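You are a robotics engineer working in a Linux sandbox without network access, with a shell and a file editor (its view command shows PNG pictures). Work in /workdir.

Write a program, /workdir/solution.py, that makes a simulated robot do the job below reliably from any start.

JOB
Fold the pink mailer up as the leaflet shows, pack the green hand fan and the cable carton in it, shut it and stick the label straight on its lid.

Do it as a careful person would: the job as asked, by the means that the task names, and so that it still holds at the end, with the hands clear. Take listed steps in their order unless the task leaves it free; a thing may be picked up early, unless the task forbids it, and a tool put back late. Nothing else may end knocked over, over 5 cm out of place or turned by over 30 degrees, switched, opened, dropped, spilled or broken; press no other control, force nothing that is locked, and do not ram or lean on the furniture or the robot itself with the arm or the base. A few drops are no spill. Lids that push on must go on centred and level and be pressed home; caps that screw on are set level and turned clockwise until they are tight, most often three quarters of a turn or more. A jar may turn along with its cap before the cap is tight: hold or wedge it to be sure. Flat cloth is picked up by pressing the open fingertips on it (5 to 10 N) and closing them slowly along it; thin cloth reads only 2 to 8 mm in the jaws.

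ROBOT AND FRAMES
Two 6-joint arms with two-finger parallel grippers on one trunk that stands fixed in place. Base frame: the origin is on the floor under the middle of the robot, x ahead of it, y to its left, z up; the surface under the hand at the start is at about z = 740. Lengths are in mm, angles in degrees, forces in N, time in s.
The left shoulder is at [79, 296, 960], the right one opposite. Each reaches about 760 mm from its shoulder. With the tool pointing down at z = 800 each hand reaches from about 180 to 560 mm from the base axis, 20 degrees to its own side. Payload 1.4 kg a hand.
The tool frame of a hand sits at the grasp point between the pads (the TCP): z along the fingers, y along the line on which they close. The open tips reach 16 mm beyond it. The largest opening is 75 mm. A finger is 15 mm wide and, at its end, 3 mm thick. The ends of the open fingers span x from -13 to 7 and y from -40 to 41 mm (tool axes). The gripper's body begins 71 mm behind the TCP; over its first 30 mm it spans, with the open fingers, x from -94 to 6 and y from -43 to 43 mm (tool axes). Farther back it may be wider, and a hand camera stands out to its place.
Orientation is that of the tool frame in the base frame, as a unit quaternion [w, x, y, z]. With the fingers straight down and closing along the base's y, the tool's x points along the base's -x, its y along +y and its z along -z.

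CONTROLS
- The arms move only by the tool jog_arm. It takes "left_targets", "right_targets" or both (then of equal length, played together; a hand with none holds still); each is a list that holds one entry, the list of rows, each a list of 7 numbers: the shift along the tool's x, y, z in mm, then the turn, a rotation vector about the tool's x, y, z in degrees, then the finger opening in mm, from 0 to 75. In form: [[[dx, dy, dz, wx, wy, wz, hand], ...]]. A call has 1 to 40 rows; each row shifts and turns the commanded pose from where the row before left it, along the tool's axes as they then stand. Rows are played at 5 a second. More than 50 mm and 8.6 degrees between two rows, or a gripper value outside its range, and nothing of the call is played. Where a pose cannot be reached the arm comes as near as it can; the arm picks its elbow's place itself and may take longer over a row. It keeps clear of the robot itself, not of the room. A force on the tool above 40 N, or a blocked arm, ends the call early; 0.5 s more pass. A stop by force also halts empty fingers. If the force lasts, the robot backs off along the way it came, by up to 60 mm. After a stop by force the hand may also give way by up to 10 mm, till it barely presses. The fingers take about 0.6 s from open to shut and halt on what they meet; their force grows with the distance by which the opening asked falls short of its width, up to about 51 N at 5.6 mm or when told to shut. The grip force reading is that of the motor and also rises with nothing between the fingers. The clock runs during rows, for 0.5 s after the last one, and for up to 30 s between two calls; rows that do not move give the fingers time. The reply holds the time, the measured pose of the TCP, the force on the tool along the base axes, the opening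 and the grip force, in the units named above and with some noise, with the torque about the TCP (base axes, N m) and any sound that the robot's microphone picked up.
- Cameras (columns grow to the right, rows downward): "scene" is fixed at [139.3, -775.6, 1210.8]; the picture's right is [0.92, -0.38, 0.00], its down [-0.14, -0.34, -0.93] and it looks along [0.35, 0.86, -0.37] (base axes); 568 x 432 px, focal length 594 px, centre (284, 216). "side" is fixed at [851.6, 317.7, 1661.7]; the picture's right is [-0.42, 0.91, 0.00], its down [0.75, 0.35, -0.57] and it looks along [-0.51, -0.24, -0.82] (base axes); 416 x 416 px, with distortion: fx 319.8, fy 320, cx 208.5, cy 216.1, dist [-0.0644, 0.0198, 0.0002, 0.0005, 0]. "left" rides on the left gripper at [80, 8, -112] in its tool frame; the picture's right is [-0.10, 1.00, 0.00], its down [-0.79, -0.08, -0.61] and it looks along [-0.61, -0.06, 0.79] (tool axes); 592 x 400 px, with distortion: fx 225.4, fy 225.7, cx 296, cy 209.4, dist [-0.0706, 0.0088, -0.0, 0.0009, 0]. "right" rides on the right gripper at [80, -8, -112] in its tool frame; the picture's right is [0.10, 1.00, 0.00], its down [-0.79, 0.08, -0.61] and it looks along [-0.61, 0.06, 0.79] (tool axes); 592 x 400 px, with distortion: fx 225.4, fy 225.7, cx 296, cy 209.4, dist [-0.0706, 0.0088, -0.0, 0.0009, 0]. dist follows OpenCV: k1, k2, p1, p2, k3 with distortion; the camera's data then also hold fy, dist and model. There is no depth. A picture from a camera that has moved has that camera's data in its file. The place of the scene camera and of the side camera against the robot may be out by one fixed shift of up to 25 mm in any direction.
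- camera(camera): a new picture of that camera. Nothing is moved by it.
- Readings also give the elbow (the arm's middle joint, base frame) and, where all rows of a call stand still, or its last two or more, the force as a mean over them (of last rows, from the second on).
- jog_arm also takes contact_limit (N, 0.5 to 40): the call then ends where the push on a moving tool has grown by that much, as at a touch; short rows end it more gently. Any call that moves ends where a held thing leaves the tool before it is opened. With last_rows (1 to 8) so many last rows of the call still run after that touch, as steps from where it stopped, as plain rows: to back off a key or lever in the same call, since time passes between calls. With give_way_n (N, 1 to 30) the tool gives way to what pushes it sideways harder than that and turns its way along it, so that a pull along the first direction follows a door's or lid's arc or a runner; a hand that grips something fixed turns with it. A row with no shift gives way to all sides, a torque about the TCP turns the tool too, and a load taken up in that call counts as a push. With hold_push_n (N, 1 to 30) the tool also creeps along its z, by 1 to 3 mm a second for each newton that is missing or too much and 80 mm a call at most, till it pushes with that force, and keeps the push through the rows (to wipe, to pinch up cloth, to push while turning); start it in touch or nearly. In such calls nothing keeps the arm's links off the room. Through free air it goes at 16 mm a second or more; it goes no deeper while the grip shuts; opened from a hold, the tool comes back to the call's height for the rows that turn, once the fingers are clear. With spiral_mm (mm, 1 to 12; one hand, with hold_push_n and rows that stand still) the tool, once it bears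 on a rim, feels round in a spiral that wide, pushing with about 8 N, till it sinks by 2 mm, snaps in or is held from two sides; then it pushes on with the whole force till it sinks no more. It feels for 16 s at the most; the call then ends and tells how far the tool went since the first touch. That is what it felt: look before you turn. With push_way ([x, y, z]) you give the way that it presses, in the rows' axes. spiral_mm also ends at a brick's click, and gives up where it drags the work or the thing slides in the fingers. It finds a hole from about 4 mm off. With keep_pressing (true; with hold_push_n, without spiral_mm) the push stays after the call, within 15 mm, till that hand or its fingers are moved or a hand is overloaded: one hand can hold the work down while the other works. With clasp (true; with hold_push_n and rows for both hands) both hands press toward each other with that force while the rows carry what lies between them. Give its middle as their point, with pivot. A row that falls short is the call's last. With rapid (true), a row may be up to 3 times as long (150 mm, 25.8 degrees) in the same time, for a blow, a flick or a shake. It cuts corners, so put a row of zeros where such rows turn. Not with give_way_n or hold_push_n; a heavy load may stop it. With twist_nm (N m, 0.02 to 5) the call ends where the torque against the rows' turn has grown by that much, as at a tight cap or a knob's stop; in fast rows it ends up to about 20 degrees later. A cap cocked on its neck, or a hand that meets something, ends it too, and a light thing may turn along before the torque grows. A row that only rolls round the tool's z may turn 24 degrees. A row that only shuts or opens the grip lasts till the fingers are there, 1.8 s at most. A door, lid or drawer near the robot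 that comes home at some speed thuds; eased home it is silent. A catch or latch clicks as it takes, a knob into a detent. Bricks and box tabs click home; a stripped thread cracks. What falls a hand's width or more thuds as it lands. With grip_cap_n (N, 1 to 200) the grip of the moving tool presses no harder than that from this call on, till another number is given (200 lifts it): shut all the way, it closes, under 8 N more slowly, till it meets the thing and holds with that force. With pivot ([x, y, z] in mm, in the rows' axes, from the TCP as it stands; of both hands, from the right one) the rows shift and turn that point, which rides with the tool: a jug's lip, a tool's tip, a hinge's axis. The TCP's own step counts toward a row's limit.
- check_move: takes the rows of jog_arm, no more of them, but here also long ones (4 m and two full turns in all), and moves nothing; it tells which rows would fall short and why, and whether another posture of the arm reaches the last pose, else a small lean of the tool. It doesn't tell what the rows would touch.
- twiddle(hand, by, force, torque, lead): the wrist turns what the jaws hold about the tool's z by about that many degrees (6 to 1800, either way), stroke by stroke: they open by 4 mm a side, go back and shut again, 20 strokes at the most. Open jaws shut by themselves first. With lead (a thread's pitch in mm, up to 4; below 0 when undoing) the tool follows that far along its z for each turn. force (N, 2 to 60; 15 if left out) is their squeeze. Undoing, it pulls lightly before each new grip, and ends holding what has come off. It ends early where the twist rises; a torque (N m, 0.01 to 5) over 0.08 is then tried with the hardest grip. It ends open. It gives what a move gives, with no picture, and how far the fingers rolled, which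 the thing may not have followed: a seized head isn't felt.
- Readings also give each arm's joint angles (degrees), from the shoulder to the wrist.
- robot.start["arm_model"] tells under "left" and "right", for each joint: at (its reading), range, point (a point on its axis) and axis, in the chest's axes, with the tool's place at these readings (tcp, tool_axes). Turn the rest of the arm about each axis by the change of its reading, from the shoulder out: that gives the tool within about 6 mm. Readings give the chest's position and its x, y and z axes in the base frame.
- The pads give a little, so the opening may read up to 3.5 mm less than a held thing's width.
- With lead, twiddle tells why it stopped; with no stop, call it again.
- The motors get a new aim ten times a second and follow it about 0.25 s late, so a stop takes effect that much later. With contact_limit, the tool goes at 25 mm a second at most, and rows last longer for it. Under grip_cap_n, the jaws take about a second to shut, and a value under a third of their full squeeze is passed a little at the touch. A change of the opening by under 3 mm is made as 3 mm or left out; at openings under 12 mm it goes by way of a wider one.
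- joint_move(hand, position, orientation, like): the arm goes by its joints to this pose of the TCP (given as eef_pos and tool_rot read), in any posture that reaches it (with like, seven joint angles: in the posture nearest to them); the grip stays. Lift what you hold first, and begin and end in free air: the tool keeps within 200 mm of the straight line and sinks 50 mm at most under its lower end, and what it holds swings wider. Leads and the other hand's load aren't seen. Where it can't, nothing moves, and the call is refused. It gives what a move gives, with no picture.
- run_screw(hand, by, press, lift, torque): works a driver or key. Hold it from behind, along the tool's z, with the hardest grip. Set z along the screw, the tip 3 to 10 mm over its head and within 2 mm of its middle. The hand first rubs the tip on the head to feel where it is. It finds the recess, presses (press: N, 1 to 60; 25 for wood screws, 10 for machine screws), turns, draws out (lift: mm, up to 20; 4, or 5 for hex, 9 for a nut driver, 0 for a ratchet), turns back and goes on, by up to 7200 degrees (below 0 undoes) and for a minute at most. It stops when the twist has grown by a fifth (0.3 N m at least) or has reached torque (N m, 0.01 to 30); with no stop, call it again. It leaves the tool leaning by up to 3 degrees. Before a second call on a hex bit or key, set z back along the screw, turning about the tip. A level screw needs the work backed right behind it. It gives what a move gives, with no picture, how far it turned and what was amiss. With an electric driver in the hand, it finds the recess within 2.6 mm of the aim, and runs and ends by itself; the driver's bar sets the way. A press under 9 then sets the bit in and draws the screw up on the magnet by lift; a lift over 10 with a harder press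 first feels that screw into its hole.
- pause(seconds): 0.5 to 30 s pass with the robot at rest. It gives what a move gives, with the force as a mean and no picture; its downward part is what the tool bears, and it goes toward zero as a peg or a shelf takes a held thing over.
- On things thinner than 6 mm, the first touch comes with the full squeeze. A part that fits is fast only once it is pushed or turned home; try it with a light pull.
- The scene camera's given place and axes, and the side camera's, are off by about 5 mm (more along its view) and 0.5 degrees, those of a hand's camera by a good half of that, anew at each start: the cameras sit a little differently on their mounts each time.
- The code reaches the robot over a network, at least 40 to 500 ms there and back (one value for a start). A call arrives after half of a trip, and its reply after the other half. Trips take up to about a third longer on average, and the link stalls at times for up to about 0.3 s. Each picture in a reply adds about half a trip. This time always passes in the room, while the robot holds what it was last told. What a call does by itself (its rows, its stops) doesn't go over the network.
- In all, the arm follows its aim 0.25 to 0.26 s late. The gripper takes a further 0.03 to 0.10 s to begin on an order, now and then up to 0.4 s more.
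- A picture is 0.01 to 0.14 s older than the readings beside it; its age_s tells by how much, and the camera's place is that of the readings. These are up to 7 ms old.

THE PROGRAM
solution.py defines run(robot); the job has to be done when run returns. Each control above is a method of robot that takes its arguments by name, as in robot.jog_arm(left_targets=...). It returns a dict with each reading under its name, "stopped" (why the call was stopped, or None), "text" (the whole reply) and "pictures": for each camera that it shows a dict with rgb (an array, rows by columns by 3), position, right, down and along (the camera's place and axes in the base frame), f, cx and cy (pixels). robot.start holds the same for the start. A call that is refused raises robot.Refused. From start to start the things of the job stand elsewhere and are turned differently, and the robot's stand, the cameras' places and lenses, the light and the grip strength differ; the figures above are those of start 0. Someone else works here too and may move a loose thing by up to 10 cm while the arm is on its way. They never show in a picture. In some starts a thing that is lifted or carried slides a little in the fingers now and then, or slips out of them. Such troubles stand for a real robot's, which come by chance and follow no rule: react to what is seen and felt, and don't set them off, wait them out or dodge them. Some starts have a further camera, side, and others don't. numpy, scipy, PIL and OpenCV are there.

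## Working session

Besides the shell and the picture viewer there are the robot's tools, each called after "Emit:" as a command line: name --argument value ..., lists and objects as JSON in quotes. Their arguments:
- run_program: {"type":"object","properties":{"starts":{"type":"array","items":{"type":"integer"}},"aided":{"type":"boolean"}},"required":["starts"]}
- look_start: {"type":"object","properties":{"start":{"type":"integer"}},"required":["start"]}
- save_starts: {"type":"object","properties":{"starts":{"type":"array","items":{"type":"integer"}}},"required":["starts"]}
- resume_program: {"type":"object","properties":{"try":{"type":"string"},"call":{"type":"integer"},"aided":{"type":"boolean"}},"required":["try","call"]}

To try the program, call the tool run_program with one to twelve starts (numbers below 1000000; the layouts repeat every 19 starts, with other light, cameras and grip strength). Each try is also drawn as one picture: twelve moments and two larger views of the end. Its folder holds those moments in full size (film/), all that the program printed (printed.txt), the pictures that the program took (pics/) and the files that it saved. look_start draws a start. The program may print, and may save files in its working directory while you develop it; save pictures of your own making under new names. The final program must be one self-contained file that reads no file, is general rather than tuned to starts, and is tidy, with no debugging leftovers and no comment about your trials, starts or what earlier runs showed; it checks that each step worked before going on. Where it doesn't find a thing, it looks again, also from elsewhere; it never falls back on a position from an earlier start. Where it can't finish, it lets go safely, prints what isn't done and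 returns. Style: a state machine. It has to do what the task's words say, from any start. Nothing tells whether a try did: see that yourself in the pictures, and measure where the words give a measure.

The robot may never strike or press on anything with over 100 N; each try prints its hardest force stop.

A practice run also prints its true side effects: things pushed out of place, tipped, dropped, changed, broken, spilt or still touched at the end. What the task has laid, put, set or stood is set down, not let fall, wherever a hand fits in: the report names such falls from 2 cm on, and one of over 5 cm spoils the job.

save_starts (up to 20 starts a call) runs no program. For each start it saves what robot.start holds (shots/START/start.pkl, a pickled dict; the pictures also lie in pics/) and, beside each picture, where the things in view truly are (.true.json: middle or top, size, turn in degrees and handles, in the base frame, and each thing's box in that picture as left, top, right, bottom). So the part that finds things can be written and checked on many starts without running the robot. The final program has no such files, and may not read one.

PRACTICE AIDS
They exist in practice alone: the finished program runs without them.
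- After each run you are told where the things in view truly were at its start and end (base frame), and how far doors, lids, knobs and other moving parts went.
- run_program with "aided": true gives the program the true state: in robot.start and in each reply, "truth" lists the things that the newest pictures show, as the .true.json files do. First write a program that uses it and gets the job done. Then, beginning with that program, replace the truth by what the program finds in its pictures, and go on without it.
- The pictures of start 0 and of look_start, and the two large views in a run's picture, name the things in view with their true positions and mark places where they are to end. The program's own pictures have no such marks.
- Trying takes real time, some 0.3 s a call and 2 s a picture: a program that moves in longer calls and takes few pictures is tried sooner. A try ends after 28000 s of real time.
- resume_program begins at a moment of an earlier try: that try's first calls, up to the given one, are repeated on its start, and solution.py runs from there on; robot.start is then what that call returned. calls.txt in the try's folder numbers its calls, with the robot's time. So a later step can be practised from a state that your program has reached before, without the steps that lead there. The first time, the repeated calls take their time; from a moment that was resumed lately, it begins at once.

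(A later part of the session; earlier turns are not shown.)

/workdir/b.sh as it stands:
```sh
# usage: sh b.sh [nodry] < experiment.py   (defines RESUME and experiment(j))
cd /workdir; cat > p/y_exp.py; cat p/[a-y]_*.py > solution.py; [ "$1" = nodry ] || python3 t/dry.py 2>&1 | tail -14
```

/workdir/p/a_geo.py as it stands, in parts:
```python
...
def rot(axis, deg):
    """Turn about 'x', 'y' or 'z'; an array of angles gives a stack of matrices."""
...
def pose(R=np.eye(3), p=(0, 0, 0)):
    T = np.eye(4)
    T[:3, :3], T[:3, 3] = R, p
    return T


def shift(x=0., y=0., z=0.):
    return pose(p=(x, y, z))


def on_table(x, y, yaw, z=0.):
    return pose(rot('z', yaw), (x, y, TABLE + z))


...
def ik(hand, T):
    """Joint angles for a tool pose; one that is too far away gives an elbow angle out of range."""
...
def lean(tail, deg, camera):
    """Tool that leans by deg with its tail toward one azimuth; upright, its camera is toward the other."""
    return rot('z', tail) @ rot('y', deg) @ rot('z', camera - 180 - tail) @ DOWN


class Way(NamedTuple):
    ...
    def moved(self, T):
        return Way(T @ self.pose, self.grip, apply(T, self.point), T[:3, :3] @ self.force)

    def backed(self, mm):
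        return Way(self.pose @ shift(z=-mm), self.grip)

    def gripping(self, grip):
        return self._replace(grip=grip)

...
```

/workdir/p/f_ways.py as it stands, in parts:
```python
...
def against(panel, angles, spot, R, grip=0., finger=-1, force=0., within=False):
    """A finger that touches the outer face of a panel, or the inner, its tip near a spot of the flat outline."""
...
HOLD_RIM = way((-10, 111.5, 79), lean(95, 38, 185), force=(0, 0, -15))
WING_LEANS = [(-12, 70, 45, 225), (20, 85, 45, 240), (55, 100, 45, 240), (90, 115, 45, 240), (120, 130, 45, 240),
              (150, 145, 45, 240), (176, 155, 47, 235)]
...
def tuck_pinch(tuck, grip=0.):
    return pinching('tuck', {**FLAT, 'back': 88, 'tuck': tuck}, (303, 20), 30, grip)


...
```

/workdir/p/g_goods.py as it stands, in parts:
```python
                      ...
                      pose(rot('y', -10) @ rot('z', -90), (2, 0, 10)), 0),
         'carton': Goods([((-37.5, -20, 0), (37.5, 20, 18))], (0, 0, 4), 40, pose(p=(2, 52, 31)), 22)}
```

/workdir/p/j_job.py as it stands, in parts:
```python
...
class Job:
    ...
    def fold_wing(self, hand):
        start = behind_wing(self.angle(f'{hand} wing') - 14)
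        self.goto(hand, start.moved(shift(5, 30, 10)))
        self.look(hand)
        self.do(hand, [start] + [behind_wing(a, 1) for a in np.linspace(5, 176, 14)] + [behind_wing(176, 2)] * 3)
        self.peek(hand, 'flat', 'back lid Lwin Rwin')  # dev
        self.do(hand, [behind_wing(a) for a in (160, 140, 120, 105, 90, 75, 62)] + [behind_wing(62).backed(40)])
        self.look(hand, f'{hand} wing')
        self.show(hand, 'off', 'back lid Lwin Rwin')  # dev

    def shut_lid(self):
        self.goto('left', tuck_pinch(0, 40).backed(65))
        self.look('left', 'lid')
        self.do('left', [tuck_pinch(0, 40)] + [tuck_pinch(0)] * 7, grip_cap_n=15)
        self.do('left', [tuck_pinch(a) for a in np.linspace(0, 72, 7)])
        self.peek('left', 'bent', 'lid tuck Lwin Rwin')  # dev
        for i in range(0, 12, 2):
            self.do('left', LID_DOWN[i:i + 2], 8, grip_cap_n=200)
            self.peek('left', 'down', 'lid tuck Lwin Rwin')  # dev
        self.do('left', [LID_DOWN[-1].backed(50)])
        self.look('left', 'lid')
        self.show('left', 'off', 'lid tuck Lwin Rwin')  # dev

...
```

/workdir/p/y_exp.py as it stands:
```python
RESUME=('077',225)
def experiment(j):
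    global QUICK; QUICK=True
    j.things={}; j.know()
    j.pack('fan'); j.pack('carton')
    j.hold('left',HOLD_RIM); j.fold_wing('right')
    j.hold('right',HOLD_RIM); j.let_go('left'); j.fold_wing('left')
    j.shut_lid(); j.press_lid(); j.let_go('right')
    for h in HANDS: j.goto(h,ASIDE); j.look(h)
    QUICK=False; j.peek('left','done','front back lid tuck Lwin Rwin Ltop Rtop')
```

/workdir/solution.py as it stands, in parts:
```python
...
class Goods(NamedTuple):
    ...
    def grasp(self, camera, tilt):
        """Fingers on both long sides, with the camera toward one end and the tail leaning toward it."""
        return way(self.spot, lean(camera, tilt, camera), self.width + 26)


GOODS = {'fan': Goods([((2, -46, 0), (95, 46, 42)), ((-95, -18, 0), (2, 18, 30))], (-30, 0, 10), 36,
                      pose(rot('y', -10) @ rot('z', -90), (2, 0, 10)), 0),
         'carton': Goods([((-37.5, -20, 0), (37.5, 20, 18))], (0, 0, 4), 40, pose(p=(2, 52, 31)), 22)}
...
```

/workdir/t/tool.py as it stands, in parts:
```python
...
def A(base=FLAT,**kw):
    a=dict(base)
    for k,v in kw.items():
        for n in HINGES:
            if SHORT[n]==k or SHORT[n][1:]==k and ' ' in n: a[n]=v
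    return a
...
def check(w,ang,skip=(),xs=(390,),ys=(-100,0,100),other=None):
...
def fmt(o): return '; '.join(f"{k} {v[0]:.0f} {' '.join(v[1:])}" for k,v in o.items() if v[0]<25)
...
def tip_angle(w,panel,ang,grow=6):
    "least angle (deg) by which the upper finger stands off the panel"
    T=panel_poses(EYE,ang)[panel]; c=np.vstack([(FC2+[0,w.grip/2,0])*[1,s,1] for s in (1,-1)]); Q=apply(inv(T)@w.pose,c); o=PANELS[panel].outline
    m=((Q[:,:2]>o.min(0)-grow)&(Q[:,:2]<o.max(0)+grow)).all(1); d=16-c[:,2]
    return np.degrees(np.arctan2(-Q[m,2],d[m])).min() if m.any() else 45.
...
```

```bash
cd /workdir; cat t/tool.py t/dry.py; cat p/d_plan.py
```

```text
import glob,pickle,sys,os
for _f in sorted(glob.glob('/workdir/p/[a-w]_*.py')): exec(compile(open(_f).read(),_f,'exec'))
from scipy.spatial import cKDTree, ConvexHull
np.set_printoptions(suppress=True, precision=1, linewidth=200)
SHORT = {h: (h[0].upper() + {'front ear': 'fe', 'back ear': 'be'}.get(h.split(' ', 1)[1], h.split()[-1][:3]) if ' ' in h else h) for h in HINGES}
LONG = {v: k for k, v in SHORT.items()}
def A(base=FLAT,**kw):
    a=dict(base)
    for k,v in kw.items():
        for n in HINGES:
            if SHORT[n]==k or SHORT[n][1:]==k and ' ' in n: a[n]=v
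    return a
def hullpts(V,step):
    V=np.array(V,float); h=ConvexHull(V); out=[]
    for s in h.simplices:
        a,b,c=V[s]; n=int(np.ceil(max(norm(b-a),norm(c-a),norm(c-b))/step))
        out+=[a+(b-a)*i/n+(c-a)*j/n for i in range(n+1) for j in range(n+1-i)]
    out=np.array(out); _,k=np.unique(np.round(out/step*1.2),axis=0,return_index=True); return np.r_[V,out[k]]
def boxv(x,y,z): return [(a,b,c) for a in x for b in y for c in z]
def cyl(p,q,r,n=12):
    p,q=np.array(p,float),np.array(q,float); d=unit(q-p); u=unit(np.cross(d,[.3,.5,.81])); v=np.cross(d,u)
    return [e+r*(np.cos(a)*u+np.sin(a)*v) for e in (p,q) for a in np.arange(n)*2*np.pi/n]
FING=[boxv((-8,7),(0,3),(16,))+boxv((-33,7),(0,6.6),(-14,)), boxv((-33,7),(0,6.6),(-14,))+boxv((-68,7),(0,18),(-42,)), boxv((-68,7),(0,18),(-42,))+boxv((-95,7),(0,25),(-52,-60))]
PARTS={'rail':(5,boxv((-95,7),(-46,46),(-57,-82))),'barrel':(5,cyl((-44,0,-82),(-44,0,-195),29)),'boom':(5,boxv((-15,80),(-5,5),(-116,-126))),'cam':(5,[np.array(v)@rot('y',38)+[87,0,-121] for v in boxv((-12,12),(-20,20),(-12,12))]),
 'yawm':(3,cyl((-35,0,74.4),(-97,0,74.4),30)),'pitch':(3,cyl((0,-35,0),(0,35,0),32)+boxv((-60,-30),(-25,25),(60,))),'fore':(2,cyl((-60,0,40),(-60,0,215),36))}
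PP={k:hullpts(v,9 if j==5 else 14) for k,(j,v) in PARTS.items()}; FP=[hullpts(v,s) for v,s in zip(FING,(4,6,8))]
def arm_parts(h,T,w,verts=False):
    q=ik(h,T); ch=chain(h,q); Tq=fk(h,q); D=T@inv(Tq); out={}
    for k,(j,v) in PARTS.items(): out[k]=apply(D@(Tq if j==5 else pose(ch[j][2],ch[j][0])),v if verts else PP[k])
    for s in (1,-1):
        for i in range(3): out[f'f{"+" if s>0 else "-"}{i}']=apply(T,(np.array(FING[i] if verts else FP[i])+[0,w/2,0])*[1,s,1])
    return out
def box_dist(P,lo,hi):
    d=np.maximum(np.array(lo)-P,P-np.array(hi)); return norm(np.maximum(d,0))+np.minimum(d.max(1),0)
def seg_dist(P,a,b):
    t=np.clip((P-a)@(b-a)/((b-a)@(b-a)),0,1); return norm(P-a-t[:,None]*(b-a))
def body_gap(h,T,w):
    P=arm_parts(h,T,w); ch=chain(h,ik(h,T)); V=np.vstack([v for k,v in P.items() if k!='fore']); sh=shoulder(h)
    return min(min((box_dist(v,(-200,-450,790),(150,450,850)).min(),k) for k,v in P.items()),(seg_dist(V,sh-[0,0,110],sh).min()-40,'foot'),(seg_dist(V,ch[1][0],ch[2][0]).min()-35,'upper'))
def pair_dist(A,B):
    kb=list(B); t=cKDTree(np.vstack([B[k] for k in kb])); ib=np.repeat(np.arange(len(kb)),[len(B[k]) for k in kb]); best=(99,'','')
    for k,P in A.items():
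        d,i=t.query(P,distance_upper_bound=99); j=d.argmin()
        if d[j]<best[0]: best=(d[j],k,kb[ib[i[j]]])
    return best
def poly_dist(poly,p):
    a=poly[None]; e=np.roll(poly,-1,0)[None]-a; d=p[:,None]-a
    t=np.clip((d*e).sum(2)/(e*e).sum(2),0,1); return norm(d-t[...,None]*e).min(1)*~inside(poly,p)
def panel_clear(parts,B,ang,skip=(),far=30):
    "skip: panels that the fingers may touch"
    ks=[k for k in parts if k!='fore']; P=np.vstack([parts[k] for k in ks]); ib=np.repeat(np.arange(len(ks)),[len(parts[k]) for k in ks]); fin=np.array([k[:2] in('f+','f-') for k in ks])[ib]
    best=(far,'','')
    for n,T in panel_poses(B,ang).items():
        Q=(P-T[:3,3])@T[:3,:3]; po=PANELS[n].outline; m=(np.abs(Q[:,2]-1.5)<best[0]+2)&(Q[:,:2]>po.min(0)-best[0]).all(1)&(Q[:,:2]<po.max(0)+best[0]).all(1)
        if SHORT.get(n,n) in skip: m&=~fin
        if m.any():
            d=np.hypot(poly_dist(po,Q[m,:2]),np.maximum(np.abs(Q[m,2]-1.5)-1.5,0)); i=d.argmin()
            if d[i]<best[0]: best=(d[i],ks[ib[m][i]],SHORT.get(n,n))
    return best
def check(w,ang,skip=(),xs=(390,),ys=(-100,0,100),other=None):
    "left-hand way in the box frame"
    out={}
    def put(k,v): out[k]=min(out.get(k,v),v)
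    for x in xs:
      for i,y in enumerate(ys):
        B=on_table(x,y,0); T=B@w.pose; q=ik('left',T); m=np.minimum(q-JOINT_RANGE[:,0],JOINT_RANGE[:,1]-q); put('lim',(m.min(),f'q{m.argmin()} y{y}'))
        if m.min()<-5: continue
        P=arm_parts('left',T,w.grip)
        put('table',min((V[:,2].min()-740,k) for k,V in P.items() if k[-1]!='0'))
        g=body_gap('left',T,w.grip); put('body',(g[0]-14,g[1]))
        if i in (0,len(ys)-1) and x==xs[0]: put('card',panel_clear(P,B,ang,skip))
        if other is not None and i==len(ys)//2: put('hand',pair_dist(P,arm_parts('right',B@other.mirrored().pose,other.grip)))
    return out
def fmt(o): return '; '.join(f"{k} {v[0]:.0f} {' '.join(v[1:])}" for k,v in o.items() if v[0]<25)
def worst(o): return min(v[0] for v in o.values())
def faces_of(V):
    V=np.array(V,float); return [V[s] for s in ConvexHull(V).simplices]
def scene(B,ang,hands,extra=()):
    F=[(apply(T,np.c_[PANELS[n].outline,np.full(len(PANELS[n].outline),1.5)]),(170,160,245),True) for n,T in panel_poses(B,ang).items()]
    for h,(T,w) in hands.items():
        for k,V in arm_parts(h,T,w,True).items(): F+=[(f,(200,120,60) if h=='left' else (70,170,70),False) for f in faces_of(V)]
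    for V in extra: F+=[(f,(110,110,110),False) for f in faces_of(V)]
    return F
def render(F,B,az,el,c=(0,0,70),size=(400,330),sc=.75):
    d=-np.array([cosd(el)*cosd(az),cosd(el)*sind(az),sind(el)]); r=unit(np.cross(d,[0,0,1])); R=np.c_[r,np.cross(d,r),d]
    W,Hh=size; im=np.full((Hh,W,3),235,np.uint8); Z=np.full((Hh,W),1e9)
    for P,col,edge in F:
        Q=(apply(inv(B),P)-c)@R*sc+[W/2,Hh/2,0]; n=unit(np.cross(Q-Q.mean(0),np.roll(Q,-1,0)-Q.mean(0)).sum(0))
        lo=np.maximum(Q[:,:2].min(0).astype(int)-1,0); hi=np.minimum(Q[:,:2].max(0).astype(int)+2,size)
        if (hi<=lo).any(): continue
        m=np.zeros((hi-lo)[::-1],np.uint8); pts=np.int32((Q[:,:2]-lo)*16); cv2.fillPoly(m,[pts],1,shift=4)
        if edge: cv2.polylines(m,[pts],True,2,1,shift=4)
        x,y=np.meshgrid(np.arange(lo[0],hi[0]),np.arange(lo[1],hi[1])); z=np.clip(Q[0,2]-(n[0]*(x-Q[0,0])+n[1]*(y-Q[0,1]))/(n[2] if abs(n[2])>1e-3 else 1e-3),Q[:,2].min(),Q[:,2].max())-(m==2)*.8
        s=np.s_[lo[1]:hi[1],lo[0]:hi[0]]; k=(m>0)&(z<Z[s]); Z[s][k]=z[k]
        im[s][k]=np.array(col)*(.55+.45*abs(n@[.3,.5,.81])); im[s][k&(m==2)]=(40,20,90)
    return im
def sheet(ims,cols,f='/workdir/tmp/a.png'):
    ims=list(ims); H=max(i.shape[0] for i in ims); W=max(i.shape[1] for i in ims)
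    ims=[np.pad(i,((0,H-i.shape[0]),(0,W-i.shape[1]),(0,0))) for i in ims]
    while len(ims)%cols: ims.append(ims[0]*0)
    cv2.imwrite(f,np.vstack([np.hstack(ims[i:i+cols]) for i in range(0,len(ims),cols)]))
def draw(states,views,B=None,cols=None,**kw):
    B=on_table(390,0,0) if B is None else B
    sheet([render(scene(B,ang,{h:(B@(w if h=='left' else w.mirrored()).pose,w.grip) for h,w in hands.items()}),B,*v,**kw) for v in views for ang,hands in states],cols or len(states))
def load(run): return pickle.load(open(glob.glob(f'/workdir/runs/{run}*')[0]+'/log.pkl','rb'))
def optimise(f,x0,steps,n=250,seed=0):
    rng=np.random.default_rng(seed); x=np.array(x0,float); best=f(x); s=1.
    for i in range(n):
        c=x+rng.normal(0,1,len(x))*np.array(steps)*s*(rng.random(len(x))<max(.3,2/len(x))); v=f(c)
        if v>best: x,best=c,v
        s=1-.8*i/n
    return x,best
def aim_of(w,B):
    w=w.moved(B); q=ik('left',w.pose); tq=np.array([ax@np.cross(w.point-o,w.force) for o,ax,_ in chain('left',q)]); q2=q+np.degrees(tq/1000/JOINT_STIFFNESS); T=fk('left',q2)
    return norm(apply(T,TIP)-apply(w.pose,TIP)),joint_margin(q2),body_gap('left',T,w.grip)[0]
def aim_way(w,B,hand='left'):
    w=(w if hand=='left' else w.mirrored()).moved(B); q=ik(hand,w.pose); tq=np.array([ax@np.cross(w.point-o,w.force) for o,ax,_ in chain(hand,q)])
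    return fk(hand,q+np.degrees(tq/1000/JOINT_STIFFNESS))
def aim_gap(w,H,B):
    "left way w, right way H: distance of the left command to the right command and to the right true pose"
    L=arm_parts('left',aim_way(w,B),w.grip); drop=lambda P:{k:v for k,v in P.items() if k[:2] not in('f+','f-') and k not in('cam','boom')}
    return min(pair_dist(drop(L),drop(arm_parts('right',T,0))) for T in (aim_way(H,B,'right'),B@H.mirrored().pose))
import itertools
NF=2*len(FINGER_BALLS)
def scores(ways,ang,skip,xs=(365,),ys=(-100,100),other=None,cap=16,tip=0):
    "ball-model margin of many left-hand ways (box frame)"
    names=[n for n in PANELS for _ in range(2 if n.endswith('wing') else 1)]; out=np.full(len(ways),99.)
    grips=np.array([w.grip for w in ways])
    for x in xs:
      for y in ys:
        B=on_table(x,y,0); Q=np.array([ik('left',B@w.pose) for w in ways]); out=np.minimum(out,joint_margin(Q)); bl=mailer_blocks(B,ang)
        for g in set(grips):
            m=(grips==g)&(out>-5)
            if not m.any(): continue
            C,r=arm_balls('left',Q[m],g); s=clearances(C,r,FURNITURE[1:]).min(1)-12
            low=np.ones(len(r),bool); low[[i+k for i in range(6) for k in (0,NF//2)]]=False
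            s=np.minimum(s,clearances(C[:,low],r[low],FURNITURE[:1])[:,0]+3)
            s=np.minimum(s,clearances(C[:,NF:],r[NF:],bl).min(1))
            s=np.minimum(s,clearances(C[:,:NF],r[:NF],[b for b,n in zip(bl,names) if SHORT.get(n,n) not in skip]).min(1)+tip)
            if other is not None:
                o=other.mirrored().moved(B); s=np.minimum(s,clearances(C,r,[],arm_balls('right',ik('right',o.pose),o.grip))[:,0]-14)
            out[m]=np.minimum(out[m],s)
    return np.minimum(out,cap)
def best_path(keys,make,state,grid,lam=.05,keep=500,bonus=lambda k,p:0,**kw):
    "make(key,params)->way; state(key)->(angles,skip)"
    cand=list(itertools.product(*grid)); prev=None; hist=[]
    for k in keys:
        W=[make(k,p) for p in cand]; s=scores(W,*state(k),**kw); c=(kw.get('cap',16)-s)**2/8-np.array([bonus(k,p) for p in cand]); i=np.argsort(c+np.random.rand(len(c))*1e-3)[:keep]
        quat=Rotation.from_matrix([W[j].pose[:3,:3] for j in i]).as_quat(); cost=c[i]; back=None
        if prev is not None:
            d=2*np.degrees(np.arccos(np.clip(np.abs(quat@prev[0].T),0,1))); tot=prev[1]+lam*d+lam*d*d/30; back=tot.argmin(1); cost=cost+tot.min(1)
        prev=(quat,cost); hist.append((i,back,s))
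    j=prev[1].argmin(); out=[]
    for k,(i,back,s) in list(zip(keys,hist))[::-1]:
        out.append((k,*[int(v) for v in cand[i[j]]],'m%.0f'%s[i[j]])); j=back[j] if back is not None else 0
    return out[::-1]
def tip_angle(w,panel,ang,grow=6):
    "least angle (deg) by which the upper finger stands off the panel"
    T=panel_poses(EYE,ang)[panel]; c=np.vstack([(FC2+[0,w.grip/2,0])*[1,s,1] for s in (1,-1)]); Q=apply(inv(T)@w.pose,c); o=PANELS[panel].outline
    m=((Q[:,:2]>o.min(0)-grow)&(Q[:,:2]<o.max(0)+grow)).all(1); d=16-c[:,2]
    return np.degrees(np.arctan2(-Q[m,2],d[m])).min() if m.any() else 45.
FC2=np.array([(x,y,z) for z in np.arange(4,-57,-6.) for x in np.linspace(7,np.interp(z,[-52,-42,-14,16],[-95,-68,-33,-8]),4) for y in (0,np.interp(z,[-52,-42,-14,16],[25,18,6.6,3]))])
import sys,pickle,os
sys.path.insert(0,'/workdir/t'); import tool as T, numpy as np, time
g={'__name__':'sol'}; exec(compile(open('/workdir/solution.py').read(),'solution.py','exec'),g); g['DRY']=True; worst={}
class Fake:
    def __init__(s): s.start=pickle.load(open('/workdir/shots/%s/start.pkl'%os.environ.get('S','2'),'rb')); s.t=0
    def __getattr__(s,k):
        def call(**kw):
            j=s.job; r=dict(s.start,stopped=None,text='time: 0',truth=[]); s.t+=.5+.2*max([len(v[0]) for a,v in kw.items() if a.endswith('targets')],default=0); r['time_s']=s.t
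            for h in T.HANDS:
                A=s.last.get(h,j.arms.aim[h]); r[h+'_eef_pos']=A[:3,3]; r[h+'_tool_rot']=np.roll(T.Rotation.from_matrix(A[:3,:3]).as_quat(),1); r[h+'_width']=j.arms.grip[h]
            return r
        return call
fake=Fake(); fake.last={}
init=g['Dev'].__init__
def init2(s,r):
    fake.job=s; r.tbox=r.tbox or [318,-10,741,-2,0]; init(s,r)
g['Dev'].__init__=init2
follow=g['Arms'].follow; play=g['Arms'].play; travel=g['Arms'].travel
def follow2(s,ways,*a,**k):
    f=sys._getframe(1)
    while f.f_code.co_name in('do','follow2'): f=f.f_back
    w=worst.setdefault(f.f_code.co_name,dict(lim=(99,),hand=(99,),plate=(99,),table=(99,)))
    for i in range(min(map(len,ways.values()))):
        for h in ways: s_.true[h]=(ways[h][i].pose,ways[h][i].grip)
        A={h:T.arm_parts(h,*s_.true.get(h,(s.where(h),s.grip[h]))) for h in T.HANDS}; w['hand']=min(w['hand'],T.pair_dist(A['left'],A['right']))
        for h in ways:
            q=T.ik(h,s.aim_for(h,ways[h][i])); w['lim']=min(w['lim'],(T.joint_margin(q),h[0],str(q.round())))
            w['plate']=min(w['plate'],(*T.body_gap(h,s.aim_for(h,ways[h][i]),ways[h][i].grip),h[0]))
            w['table']=min(w['table'],*[(P[:,2].min()-740,h[0],k) for k,P in A[h].items() if k[-1]!='0'])
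    for h in ways: fake.last[h]=s.tracker.command(h,ways[h][-1].pose)
    follow(s,ways,*a,**k)
def travel2(s,h,w,*a,**k):
    fake.last.pop(h,0); s_.true.pop(h,0); t=time.time(); travel(s,h,w,*a,**k)
    if time.time()-t>3: print('slow plan %.0f s'%(time.time()-t),sys._getframe(2).f_code.co_name)
class s_: true={}
g['Arms'].follow=follow2; g['Arms'].travel=travel2
D=g['Dev']; D.look=lambda s,*a,**k:None; D.show=lambda s,*a,**k:None; D.snapshot=lambda s,*a:None
D.edge_height=lambda s,h,e:30*('back' in sys._getframe(1).f_locals)
def after(name,f):
    if not hasattr(D,name): return
    old=getattr(D,name)
    def new(s,*a,**k):
        out=old(s,*a,**k)
        for key,v in f(*a,**k).items():
            if key=='box': s.tracker.x[42:45]=v[0,3],v[1,3],T.yaw_of(v)
            else: s.tracker.x[s.tracker.index(key)]=v
        return out
    setattr(D,name,new)
after('drag',lambda goal,*a,**k:{'box':goal}); after('lift_edge',lambda h,e,top:{e.hinge.replace('left',h):22})
after('raise_wall',lambda w,t:{w:.4*t}); after('crease_back_wall',lambda:{'back':85}); after('crease_front_wall',lambda:{'front':85})
after('bend_flap',lambda h:{f'{h} outer':3,f'{h} top':10}); after('fold_ear',lambda h,w:{f'{h} {w} ear':80}); after('roll_side',lambda h,*a:{f'{h} outer':90,f'{h} top':90,f'{h} inner':90})
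after('fold_wing',lambda h:{f'{h} wing':88}); after('shut_lid',lambda:{'lid':66,'tuck':105}); after('press_lid',lambda:{'lid':90,'tuck':90})
try: g['run'](fake); print('dry done, t=%.0f'%fake.t)
finally:
    for t,w in worst.items():
        bad=[f"{k} {v[0]:.0f} {' '.join(v[1:])}" for k,v in w.items() if v[0]<dict(lim=4,hand=15,plate=20,table=4)[k]]
        if bad: print(repr(t),'; '.join(bad))

# ---------------------------------------------------------------- clearance and free paths

class Block(NamedTuple):
    """A box-shaped obstacle: the pose of its middle and half its size."""
    pose: np.ndarray
    half: np.ndarray


def block(T, low, high):
    low, high = np.array(low, float), np.array(high, float)
    return Block(T @ shift(*(low + high) / 2), (high - low) / 2)


FURNITURE = [block(EYE, (-500, -1500, 0), (1500, 1500, TABLE)),
             block(EYE, (-200, -450, 790), (150, 450, 850)),
             block(EYE, (20, 260, 850), (100, 340, 990)),
             block(EYE, (20, -340, 850), (100, -260, 990)),
             block(EYE, (-100, -35, 850), (0, 35, 1800))]

# Balls (x, y, z, radius) that fill one finger, the tool, and the links by their joint's number.
FINGER_BALLS = np.array([(3, 1, 12, 4), (-5, 1, 11, 4), (2, 1, 3, 5), (-11, 1, 3, 5), (1, 1, -8, 6),
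                         (-20, 1, -8, 6), (0, 3, -20, 8), (-15, 3, -20, 8), (-31, 3, -21, 8),
                         (-2, 6, -35, 10), (-25, 6, -35, 10), (-47, 6, -36, 10), (-6, 11, -52, 14),
                         (-31, 11, -52, 14), (-56, 11, -53, 14), (-81, 11, -58, 14)], float)
TOOL_BALLS = np.array([(x, y, -70, 15) for x in (-82, -57, -31, -6) for y in (-33, -11, 11, 33)]
                      + [(-44, 0, z, 31) for z in (-105, -130, -155, -180)]
                      + [(x, 0, -121, 8) for x in (0, 15, 30, 45, 60)]
                      + [(87, y, -121, 18) for y in (-9, 9)], float)
LINK_BALLS = {2: np.array([(-60, 0, z, 38) for z in (40, 85, 130, 175, 215)], float),
              3: np.array([(-50, 0, 74, 34), (-80, 0, 74, 34), (0, -14, 0, 36), (0, 14, 0, 36),
                           (-42, 0, 42, 27)], float)}
NO_LOAD = np.zeros((0, 4))


def arm_balls(hand, Q, grip, load=NO_LOAD):
    """Centres (posture, ball, 3) and radii of the balls that fill an arm and what it holds."""
    joints = chain(hand, np.atleast_2d(Q))
    finger = FINGER_BALLS + [0, grip / 2, 0, 0]
    tool = np.vstack([finger, finger * [1, -1, 1, 1], TOOL_BALLS, load]) + [*WRIST_TO_TCP, 0]
    parts = {5: tool, **LINK_BALLS}
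    centres = [joints[j][0][:, None] + balls[:, :3] @ joints[j][2].transpose(0, 2, 1)
               for j, balls in parts.items()]
    return np.concatenate(centres, 1), np.concatenate([balls[:, 3] for balls in parts.values()])


def mailer_blocks(base, angles):
    blocks = []
    for name, T in panel_poses(base, angles).items():
        outline = PANELS[name].outline
        parts = [outline[[0, 2, -1]], outline[3:7]] if name.endswith('wing') else [outline]
        blocks += [block(T, (*part.min(0), 0), (*part.max(0), CARD)) for part in parts]
    return blocks


def clearances(centres, radii, blocks, other=None):
    """Distance (posture, obstacle) from the balls to each block and, last, to the other arm's balls."""
    gaps = []
    for b in blocks:
        d = np.abs((centres - b.pose[:3, 3]) @ b.pose[:3, :3]) - b.half
        gaps.append((norm(np.maximum(d, 0)) + np.minimum(d.max(-1), 0) - radii).min(-1))
    if other is not None:
        theirs = other[0][0]
        square = (centres ** 2).sum(-1)[..., None] + (theirs ** 2).sum(-1) - 2 * centres @ theirs.T
        gaps.append((np.sqrt(np.abs(square)) - radii[:, None] - other[1]).min((1, 2)))
    return np.stack(gaps, -1)


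def find_path(hand, start, goal, gaps, margin=18.):
    """Postures that lead from start to goal; gaps(postures) gives their clearances."""
    def marks(Q):
        p, _, R = chain(hand, np.atleast_2d(Q))[-1]
        return np.hstack([p + R @ (WRIST_TO_TCP + v) for v in (TIP, (87, 0, -121), (-44, 0, -190))]) / 3 ** .5

    ends = np.array([start, goal])
    end_marks, end_gaps = marks(ends), gaps(ends)

    def free(Q):
        away = norm(marks(Q)[:, None] - end_marks)
        needed = np.minimum(margin, (end_gaps - 2 + .2 * away[..., None]).min(1))
        return (gaps(Q) > needed).all(1)

    def passable(a, b):
        steps = int(max(norm(marks(a) - marks(b))[0] / 9, np.abs(a - b).max() / 3)) + 2
        return free(np.linspace(a, b, steps)).all()

    if passable(start, goal):
        return [start, goal]
    random = np.random.default_rng(0)
    nodes = []
    for end in ends:
        T = fk(hand, end)
        nodes += [ik(hand, shift(z=up) @ T @ shift(z=-back)) for up in (0, 40, 90, 160) for back in (0, 40, 90)][1:]
    for spread in (30, 60, 100):
        for _ in range(110):
            T = fk(hand, start + np.clip(random.uniform(-.3, 1.3), 0, 1) * (goal - start))
            step = random.normal((-.2, .4 * SIDE[hand], .8), .8) * spread
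            nodes.append(ik(hand, shift(*step) @ T @ pose(from_rotvec(random.normal(0, spread / 8, 3)))))
    nodes = np.array(nodes)
    nodes = nodes[joint_margin(nodes) > 3]
    nodes = np.vstack([ends, nodes[free(nodes)]])
    M = marks(nodes)
    cost = 30 + norm(M[:, None] - M)
    cost += cost ** 2 / 600
    known = set()
    for _ in range(1500):
        before = dijkstra(cost, indices=1, return_predecessors=True)[1]
        if before[0] < 0:
            break
        route = [0]
        while route[-1] != 1:
            route.append(before[route[-1]])
        for i, j in zip(route, route[1:]):
            if (i, j) not in known and not passable(nodes[i], nodes[j]):
                cost[i, j] = cost[j, i] = np.inf
                break
            known.add((i, j))
        else:
            path = [0]
            while path[-1] != 1:
                later = route[route.index(path[-1]) + 1:]
                path.append(next(j for j in later[::-1] if j == later[0] or passable(nodes[path[-1]], nodes[j])))
            return list(nodes[path])
    raise Trouble(f'no free way for the {hand} arm')
```

```bash
cd /workdir; cat p/c_track.py; cat t/o9.py; cat t/lg.py
```

```text
# ---------------------------------------------------------------- pictures

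def camera_pose(pic):
    U, _, V = np.linalg.svd(np.array([pic['right'], pic['down'], pic['along']]).T)
    return pose(U @ V, pic['position'])


def project(pic, points):
    """Pixels of points given in the camera's frame."""
    z = np.maximum(points[..., 2], 1e-3)
    x, y = np.clip(points[..., 0] / z, -2.2, 2.2), np.clip(points[..., 1] / z, -2.2, 2.2)
    if 'dist' in pic:
        k1, k2, p1, p2, k3 = pic['dist']
        r2 = x * x + y * y
        f = 1 + k1 * r2 + k2 * r2 ** 2 + k3 * r2 ** 3
        x, y = x * f + 2 * p1 * x * y + p2 * (r2 + 2 * x * x), y * f + p1 * (r2 + 2 * y * y) + 2 * p2 * x * y
    return np.stack([pic['f'] * x + pic['cx'], pic.get('fy', pic['f']) * y + pic['cy']], -1)


def pinkness(rgb):
    return rgb[..., 0].astype(np.float32) - rgb[..., 1]


def edge_search(image, pixels, normals, radius):
    """Strongest fall of the image along each normal: its place, its size, the values before and after."""
    steps = np.arange(-radius - 3, radius + 3.1, .25)
    line = pixels[:, None] + steps[None, :, None] * normals[:, None]
    values = map_coordinates(image, [line[..., 1], line[..., 0]], order=1, cval=np.nan)
    fall = np.nan_to_num(values[:, :-8] - values[:, 8:])
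    best = fall[:, 8:-8].argmax(1) + 8
    rows = np.arange(len(best))
    near = best[:, None] + np.arange(-5, 6)
    weight = np.maximum(fall[rows[:, None], near] - .4 * fall[rows, best][:, None], 0) + 1e-9
    offset = (steps[4:-4][near] * weight).sum(1) / weight.sum(1)
    return pixels + offset[:, None] * normals, fall[rows, best], values[rows, best - 4], values[rows, best + 12]


def image_normals(pic, points, tangents):
    pixels = project(pic, points)
    return pixels, unit((project(pic, points + tangents) - pixels)[:, ::-1] * [1, -1])


def outline_samples():
    """Points along every panel's outline: place, outward normal, panel number, whether on a fold."""
    samples = []
    for number, (name, panel) in enumerate(PANELS.items()):
        edges = np.roll(panel.outline, -1, 0) - panel.outline
        sense = np.sign((panel.outline[:, 0] * edges[:, 1] - panel.outline[:, 1] * edges[:, 0]).sum())
        for k, (corner, edge) in enumerate(zip(panel.outline, edges)):
            length = norm(edge)
            if length > 6 and not (name.endswith('inner') and k in (3, 7)):
                normal = [*unit([edge[1], -edge[0]]) * sense, 0]
                samples += [([*corner + t * edge, CARD / 2], normal, number, k in panel.folds)
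                            for t in np.linspace(3 / length, 1 - 3 / length, max(1, int(length / 4.5)))]
    return [np.array(column) for column in zip(*samples)]


EDGE_POINTS, EDGE_NORMALS, EDGE_PANELS, EDGE_IS_FOLD = outline_samples()
FINGER_OUTLINE = np.array([[-45.1, 0, -41.2], [-10.3, 0, 10.1], [6.8, 0, 13.2], [6.8, 2.25, 13.2],
                           [7.2, 6.65, -13.7], [7.8, 23.1, -55]])


def finger_samples(width):
    """Points and tangents on the fingers' outline as the hand camera sees it."""
    points, tangents = [], []
    for s in (1, -1):
        for k, parts in ((0, np.linspace(.35, .9, 6 * (width > 20))), (2, [.5, .5]),
                         (3, np.linspace(.12, .85, 7)), (4, np.linspace(.08, .85, 12))):
            edge = FINGER_OUTLINE[k + 1] - FINGER_OUTLINE[k]
            points += [(FINGER_OUTLINE[k] + t * edge + [0, width / 2, 0]) * [1, s, 1] for t in parts]
            tangents += [unit(edge) * [s, 1, s]] * len(parts)
    return np.array(points), np.array(tangents)


def twist(A, B):
    D = B @ inv(A)
    return np.r_[cv2.Rodrigues(D[:3, :3])[0].ravel(), D[:3, 3]]


def blank_template(yaw, step):
    image = np.zeros((int(720 / step),) * 2, np.uint8)
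    for panel in PANELS.values():
        corners = (panel.outline @ rot('z', yaw)[:2, :2].T)[:, ::-1] + 360
        cv2.fillPoly(image, [np.int32(corners / step * 16)], 1, shift=4)
    return image.astype(np.float32)


def find_blank(pic, camera, step=4.):
    """x, y and yaw of the flat blank."""
    pink = pinkness(pic['rgb'])
    X, Y = np.meshgrid(np.arange(-200, 1000, step), np.arange(-700, 700, step), indexing='ij')
    points = apply(inv(camera), np.stack([X, Y, np.full_like(X, TABLE + CARD)], -1))
    pixels = project(pic, points).astype(np.float32)
    votes = cv2.remap((pink > 18).astype(np.float32) - (pink < -12), pixels[..., 0], pixels[..., 1], cv2.INTER_LINEAR)
    votes *= (np.exp(-norm(points) / 250) * (points[..., 2] > 30)).astype(np.float32)
    found = []
    for yaw in np.arange(-45, 46, 3.):
        match = cv2.matchTemplate(votes, blank_template(yaw, step), cv2.TM_CCORR)
        i = np.unravel_index(match.argmax(), match.shape)
        found.append((match[i], X[i] + 360, Y[i] + 360, yaw))
    return np.array(max(found)[1:])


class Tracker:
    """A Kalman filter over the errors of both arms and hand cameras, the mailer's pose and its folds."""
    ARM = {'left': slice(0, 21), 'right': slice(21, 42)}
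    BOX = slice(42, 48)
    FOLDS = slice(48, 48 + len(HINGES))

    def __init__(self, start):
        self.x = np.zeros(self.FOLDS.stop)
        spread = np.full(len(self.x), 1e-3)
        for part in self.ARM.values():
            self.x[part][17:] = .04, .1, .6, 1.05
            spread[part] = (1.5, 1.5, 1.5, 3, 3, 2.5,  # joint offsets
                            .25, .25, .25, 2, 2, 4,  # camera mount
                            8, 8, 4, .7, .7,  # shift and tilt of the arm's foot
                            .04, .06, .25, .3)  # sag per N m
        self.P = np.diag(spread ** 2)
        self.mounts = {h: inv(read_pose(start, h)) @ camera_pose(start['pictures'][h]) for h in HANDS}

    def index(self, hinge):
        return self.FOLDS.start + HINGES.index(hinge)

    def loosen(self, i, spread, value=None):
        self.P[i, :] = self.P[:, i] = 0
        self.P[i, i] = spread ** 2
        if value is not None:
            self.x[i] = value

    def box(self, x=None):
        b = (self.x if x is None else x)[self.BOX]
        return on_table(*b[:4]) @ pose(from_rotvec([b[4], b[5], 0]))

    def angles(self, x=None):
        return dict(zip(HINGES, (self.x if x is None else x)[self.FOLDS]))

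    @staticmethod
    def foot(hand, errors):
        R = from_rotvec([*errors[15:17], 0])
        return pose(R, shoulder(hand) - R @ shoulder(hand) + errors[12:15])

    def true_pose(self, hand, reading, x=None):
        errors = (self.x if x is None else x)[self.ARM[hand]]
        q = ik(hand, reading)
        return self.foot(hand, errors) @ fk(hand, q + errors[:6] + np.r_[0, errors[17:], 0] * gravity_torque(hand, q))

    def command(self, hand, T):
        """The reading at which the tool is truly at T."""
        errors = self.x[self.ARM[hand]]
        q = ik(hand, inv(self.foot(hand, errors)) @ T) - errors[:6]
        sag = np.r_[0, errors[17:], 0]
        return fk(hand, q - sag * gravity_torque(hand, q - sag * gravity_torque(hand, q)))

    def mount(self, hand, x=None):
        errors = (self.x if x is None else x)[self.ARM[hand]]
        return self.mounts[hand] @ pose(from_rotvec(errors[6:9]), errors[9:12])

    def camera(self, hand, reading):
        return self.true_pose(hand, reading) @ self.mount(hand)

    def update(self, hand, reading, width, pic, radii=(10, 7, 5, 3, 3), guess=None):
        n = len(self.x)
        pink, dark = pinkness(pic['rgb']), -pic['rgb'].astype(np.float32).mean(2)
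        information = np.zeros((n + 6, n + 6))
        information[:n, :n] = np.linalg.inv(self.P)
        information[n:, n:] = np.diag(np.array([.12, .12, .12, .7, .7, .5]) ** -2)
        prior = np.r_[self.x, np.zeros(6)]
        z = prior.copy()
        if guess is not None:
            z[self.BOX][:3] = guess

        def camera(z):
            T = self.true_pose(hand, reading, z)
            return pose(from_rotvec(z[n:n + 3]) @ T[:3, :3], T[:3, 3] + z[n + 3:]) @ self.mount(hand, z)

        def twists(f, indices):
            J, T = np.zeros((6, n + 6)), f(z)
            for i in indices:
                J[:, i] = twist(T, f(z + .01 * (np.arange(n + 6) == i))) / .01
            return J

        def wrenches(C, points, normals):
            pixels = project(pic, apply(inv(C), points))
            g = np.stack([((project(pic, apply(inv(C), points + .1 * e)) - pixels) * normals).sum(1) / .1
                          for e in np.eye(3)], 1)
            return np.c_[np.cross(points, g), g]

        own = np.arange(n)[self.ARM[hand]]
        by_camera = twists(camera, np.r_[own, n:n + 6])
        by_mount = twists(lambda z: self.mount(hand, z), own[6:12])
        for radius in radii:
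            C, poses = camera(z), panel_poses(self.box(z), self.angles(z))
            T = np.array(list(poses.values()))[EDGE_PANELS]
            points = np.einsum('nij,nj->ni', T[:, :3, :3], EDGE_POINTS) + T[:, :3, 3]
            outward, up = np.einsum('nij,nj->ni', T[:, :3, :3], EDGE_NORMALS), T[:, :3, 2]
            points += up * np.sign(((C[:3, 3] - points) * up).sum(1))[:, None] * CARD / 2
            seen = apply(inv(C), points)
            pixels, normals = image_normals(pic, seen, np.cross(outward, up) @ C[:3, :3])
            normals *= np.sign(((project(pic, apply(inv(C), points + outward)) - pixels) * normals).sum(1))[:, None]
            found, fall, before, after = edge_search(pink, pixels, normals, radius)
            good = (fall > 25) & (after < -8) & (before > 18) & (seen[:, 2] > 20) & ~EDGE_IS_FOLD
            W = wrenches(C, points[good], normals[good])
            error = ((pixels - found) * normals).sum(1)[good]
            J = W @ (twists(self.box, np.arange(n)[self.BOX]) - by_camera)
            for hinge in HINGES:
                axis = poses[hinge][:3, :3] @ PANELS[hinge].axis
                turn = np.radians(np.r_[axis, np.cross(apply(poses[hinge], PANELS[hinge].hinge), axis)])
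                J[:, self.index(hinge)] = W @ turn * np.array([hinge in lineage(p) for p in PANELS])[EDGE_PANELS[good]]
            sigma = np.full(len(error), max(.8, radius / 4))
            used = good.sum()

            points, tangents = finger_samples(width)
            M = self.mount(hand, z)
            pixels, normals = image_normals(pic, apply(inv(M), points), tangents @ M[:3, :3])
            found, fall, _, _ = edge_search(dark, pixels, normals, min(radius, 8))
            beyond = found + 2.5 * normals
            good = (fall > 30) & (map_coordinates(pink, beyond.T[::-1], order=1) > 18)
            error = np.r_[error, ((pixels - found) * normals).sum(1)[good]]
            J = np.r_[J, -wrenches(M, points[good], normals[good]) @ by_mount]
            sigma = np.r_[sigma, np.full(good.sum(), max(.6, radius / 4))]

            step = np.zeros(n + 6)
            for _ in range(4):
                weight = 1 / (sigma ** 2 + (error + J @ step) ** 2)
                hessian = J.T @ (J * weight[:, None]) + information
                step = -np.linalg.solve(hessian, J.T @ (error * weight) + information @ (z - prior))
            z = z + step
        self.x, self.P = z[:n], np.linalg.inv(hessian)[:n, :n]
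        return used, np.median(np.abs(error + J @ step)) if len(error) else 9.

from tool import *
OPEN=A(front=88,back=88,fe=90,be=90,out=90,top=88,inn=92,win=88)
keys=((0, 72, 72, 20), (0, 76, 72, 35), (0, 82, 72), (0, 100, 66), (3, 118, 55), (12, 119, 50),(22, 119, 46), (32, 118, 43), (42, 117, 41), (52, 116, 40), (60, 114, 39), (68, 110, 38))
for k,w in zip(keys,LID_DOWN): print(k,fmt(check(w,A(OPEN,lid=k[0],tuck=k[1]),('tuck',),xs=(370,),ys=(-20,40,100),other=HOLD_RIM)))
for a in (-14,20,60,100,140,176): w=behind_wing(a); an=A(OPEN,Lwin=a,lid=-4*(a>100)); print(a,round(tip_angle(w,'left wing',an)),fmt(check(w,an,('Lwin',),xs=(370,),other=HOLD_RIM)))
O=A(OPEN,win=0)
for n,g in GOODS.items(): print(n,fmt(check(g.grasp(180,g.lean).moved(g.packed).gripping(g.width+9),O,xs=(370,),ys=(-20,40,100))))
from tool import *
def states(run):
    L=load(run); t=Tracker(pickle.load(open('/workdir/shots/2/start.pkl','rb'))); r=None
    for l in L:
        t.x=l['x']; r=l['arms'] or l['r']; l['T']={h:t.true_pose(h,read_pose(r,h)) for h in HANDS}; l['w']={h:r[h+'_width'] for h in HANDS}; l['B']=t.box(); l['rd']=r
    return {l['n']:l for l in L}
if __name__=='__main__':
    S=states(sys.argv[1]); ns=eval('[%s]'%sys.argv[2])
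    if sys.argv[3]=='pic':
        ims=[]
        for n in ns:
            if S[n]['call']=='camera':
                im=list(S[n]['r']['pictures'].values())[0]['rgb'][...,::-1].copy(); cv2.putText(im,str(n),(4,16),0,.6,(0,255,255),2); ims.append(cv2.resize(im,None,fx=float(sys.argv[5]),fy=float(sys.argv[5]),interpolation=cv2.INTER_AREA))
        sheet(ims,int(sys.argv[4]))
    elif sys.argv[3]=='txt':
        for n in ns:
            l=S[n]; print(n,l['call'],'%.1f'%l['rd']['time_s'],*[f"{h[0]}{apply(inv(l['B'])@l['T'][h],TIP).round()}" for h in HANDS],*[f"{SHORT[k]}={v:.0f}" for k,v in l['ang'].items() if abs(v)>2 and k in l['seen']],l['tbox'],l['x'][42:45])
    else:
        kw=eval('dict(%s)'%sys.argv[4]) if len(sys.argv)>4 else {}; ims=[]
        for v in eval(sys.argv[3]):
            for n in ns:
                l=S[n]; im=render(scene(l['B'],l['ang'],{h:(l['T'][h],l['w'][h]) for h in HANDS},[boxv((50,150),(-450,450),(790,850))]),l['B'],*v,**kw); cv2.putText(im,str(n),(4,14),0,.5,(0,0,0),1); ims.append(im)
        sheet(ims,len(ns))
```

```bash
cd /workdir; cat > t/o9.py <<'E'
from tool import *
OPEN=A(front=88,back=88,fe=90,be=90,out=90,top=88,inn=92,win=0)
for L in ((85,35,240),(80,38,235),(78,35,230),(75,30,225),(82,42,240),(70,30,220)):
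  an=A(OPEN,Lwin=-14); w=against('left wing',an,(205,155),lean(*L))
  print(L,round(tip_angle(w,'left wing',an)),fmt(check(w,an,('Lwin',),xs=(370,),ys=(-20,40,100),other=HOLD_RIM)),'|',fmt(check(w.moved(shift(3,28,5)),an,(),xs=(370,),ys=(-20,40,100))))
g=GOODS['carton']
for t in (22,26,30,34): print(t,fmt(check(g.grasp(180,t).moved(g.packed).gripping(g.width+9),OPEN,xs=(370,),ys=(-20,40,100))))
g=GOODS['fan']
for t in (0,3,6):
  for r,X in ((10,2),(12,3),(14,4)): print(t,r,X,fmt(check(g.grasp(180,t).moved(pose(rot('y',-r)@rot('z',-90),(X,0,10))).gripping(g.width+9),OPEN,xs=(370,),ys=(-20,40,100))))
E
cd t; python3 o9.py
```

```text
(85, 35, 240) -6 lim 15 q3 y100 | lim 9 q3 y100; card 10 f+0 Lwin
(80, 38, 235) -1 lim 8 q3 y100 | lim 2 q3 y100; card 10 f+0 Lwin
(78, 35, 230) -5 lim 7 q3 y100 | lim 1 q3 y100; card 10 f-0 Lwin
(75, 30, 225) -5 lim 6 q3 y100 | lim 1 q3 y100; card 9 f-0 Lwin
(82, 42, 240) -2 lim 8 q3 y100 | lim 2 q3 y100; card 10 f+0 Lwin
(70, 30, 220) -4 lim 2 q3 y100 | lim -4 q3 y100; card 9 f-0 Lwin
22 card 0 yawm tuck
26 card 7 f+2 lid
30 card 11 f+1 Linn
34 card 10 f+2 Ltop
0 10 2 card 4 yawm tuck
0 12 3 card 3 f-2 front
0 14 4 card 2 f-2 front
3 10 2 card 4 yawm tuck
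3 12 3 card 3 f-2 front
3 14 4 card 1 f-2 front
6 10 2 card 4 yawm tuck
6 12 3 card 3 f-2 front
6 14 4 card 1 f-2 front
```

```bash
cd /workdir; python3 - <<'E'
import re
f='p/f_ways.py'; s=open(f).read()
s=s.replace("WING_LEANS = [(-12, 70, 45, 225), (20, 85, 45, 240),","WING_LEANS = [(-12, 85, 35, 240), (20, 90, 42, 240),"); open(f,'w').write(s)
f='p/g_goods.py'; s=open(f).read()
s=s.replace("pose(p=(2, 52, 31)), 22)","pose(p=(2, 52, 31)), 30)"); open(f,'w').write(s)
f='p/j_job.py'; s=open(f).read()
s=s.replace("start.moved(shift(5, 30, 10))","start.moved(shift(3, 28, 5))"); open(f,'w').write(s)
E
cp p/y_exp.py tmp/y.py; sh b.sh < tmp/y.py
```

```text
('fan?', array([-134.,  375.,   21.]), -165, 4)
slow plan 6 s pack
slow plan 3 s pack
('carton?', array([152., 293.,   9.]), -172, 0)
TROUBLE 264 the left arm cannot reach that far ['experiment', 'new', 'shut_lid', 'goto', 'travel2', 'travel']
dry done, t=86
```

```bash
cd /workdir; cat > t/o9.py <<'E'
from tool import *
OPEN=A(front=88,back=88,fe=90,be=90,out=90,top=88,inn=92,win=88)
for b in (0,20,35,50,65): print(b,fmt(check(tuck_pinch(0,40).backed(b),OPEN,('tuck',),xs=(370,),ys=(-20,40,100),other=HOLD_RIM)), ik('left',on_table(366,17,0)@tuck_pinch(0,40).backed(b).pose))
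print(tuck_pinch(0).pose)
E
cd t; python3 o9.py
```

```text
0 lim 13 q3 y-20; card 23 rail tuck [ 29.8  35.4  57.9  72.2  63.3 -56.3]
20 lim 8 q3 y-20 [ 28.6  35.5  53.8  76.9  63.  -57.6]
35 lim 4 q3 y-20 [ 27.7  35.9  50.   80.7  62.8 -58.5]
50 lim -2 q3 y-20 [ 26.8  36.8  45.4  84.9  62.6 -59.5]
65 lim -14 q3 y-20 [ 25.8  38.2  39.8  89.6  62.4 -60.6]
[[ -0.    1.   -0.   69.9]
 [  0.9   0.   -0.5  20. ]
 [ -0.5  -0.   -0.9 242.9]
 [  0.    0.    0.    1. ]]
```

```bash
cd /workdir; cat > t/o9.py <<'E'
from tool import *
OPEN=A(front=88,back=88,fe=90,be=90,out=90,top=88,inn=92,win=88)
for b in (0,40,80,110): print(b,fmt(check(tuck_pinch(0,40).moved(shift(y=b)),OPEN,(),xs=(370,),ys=(-20,40,100),other=HOLD_RIM)))
E
cd t; python3 o9.py; cd ..; sed -i "s/tuck_pinch(0, 40).backed(65)/tuck_pinch(0, 40).moved(shift(y=100))/" p/j_job.py;  sh b.sh < tmp/y.py
```

```text
0 lim 13 q3 y-20; card 18 f+0 tuck
40 lim 12 q3 y100; card 18 f+0 tuck
80 lim 9 q3 y100; card 18 f+0 tuck
110 lim 6 q3 y100; card 24 f+0 tuck
('fan?', array([-134.,  375.,   21.]), -165, 4)
slow plan 6 s pack
slow plan 3 s pack
('carton?', array([152., 293.,   9.]), -172, 0)
dry done, t=134
```

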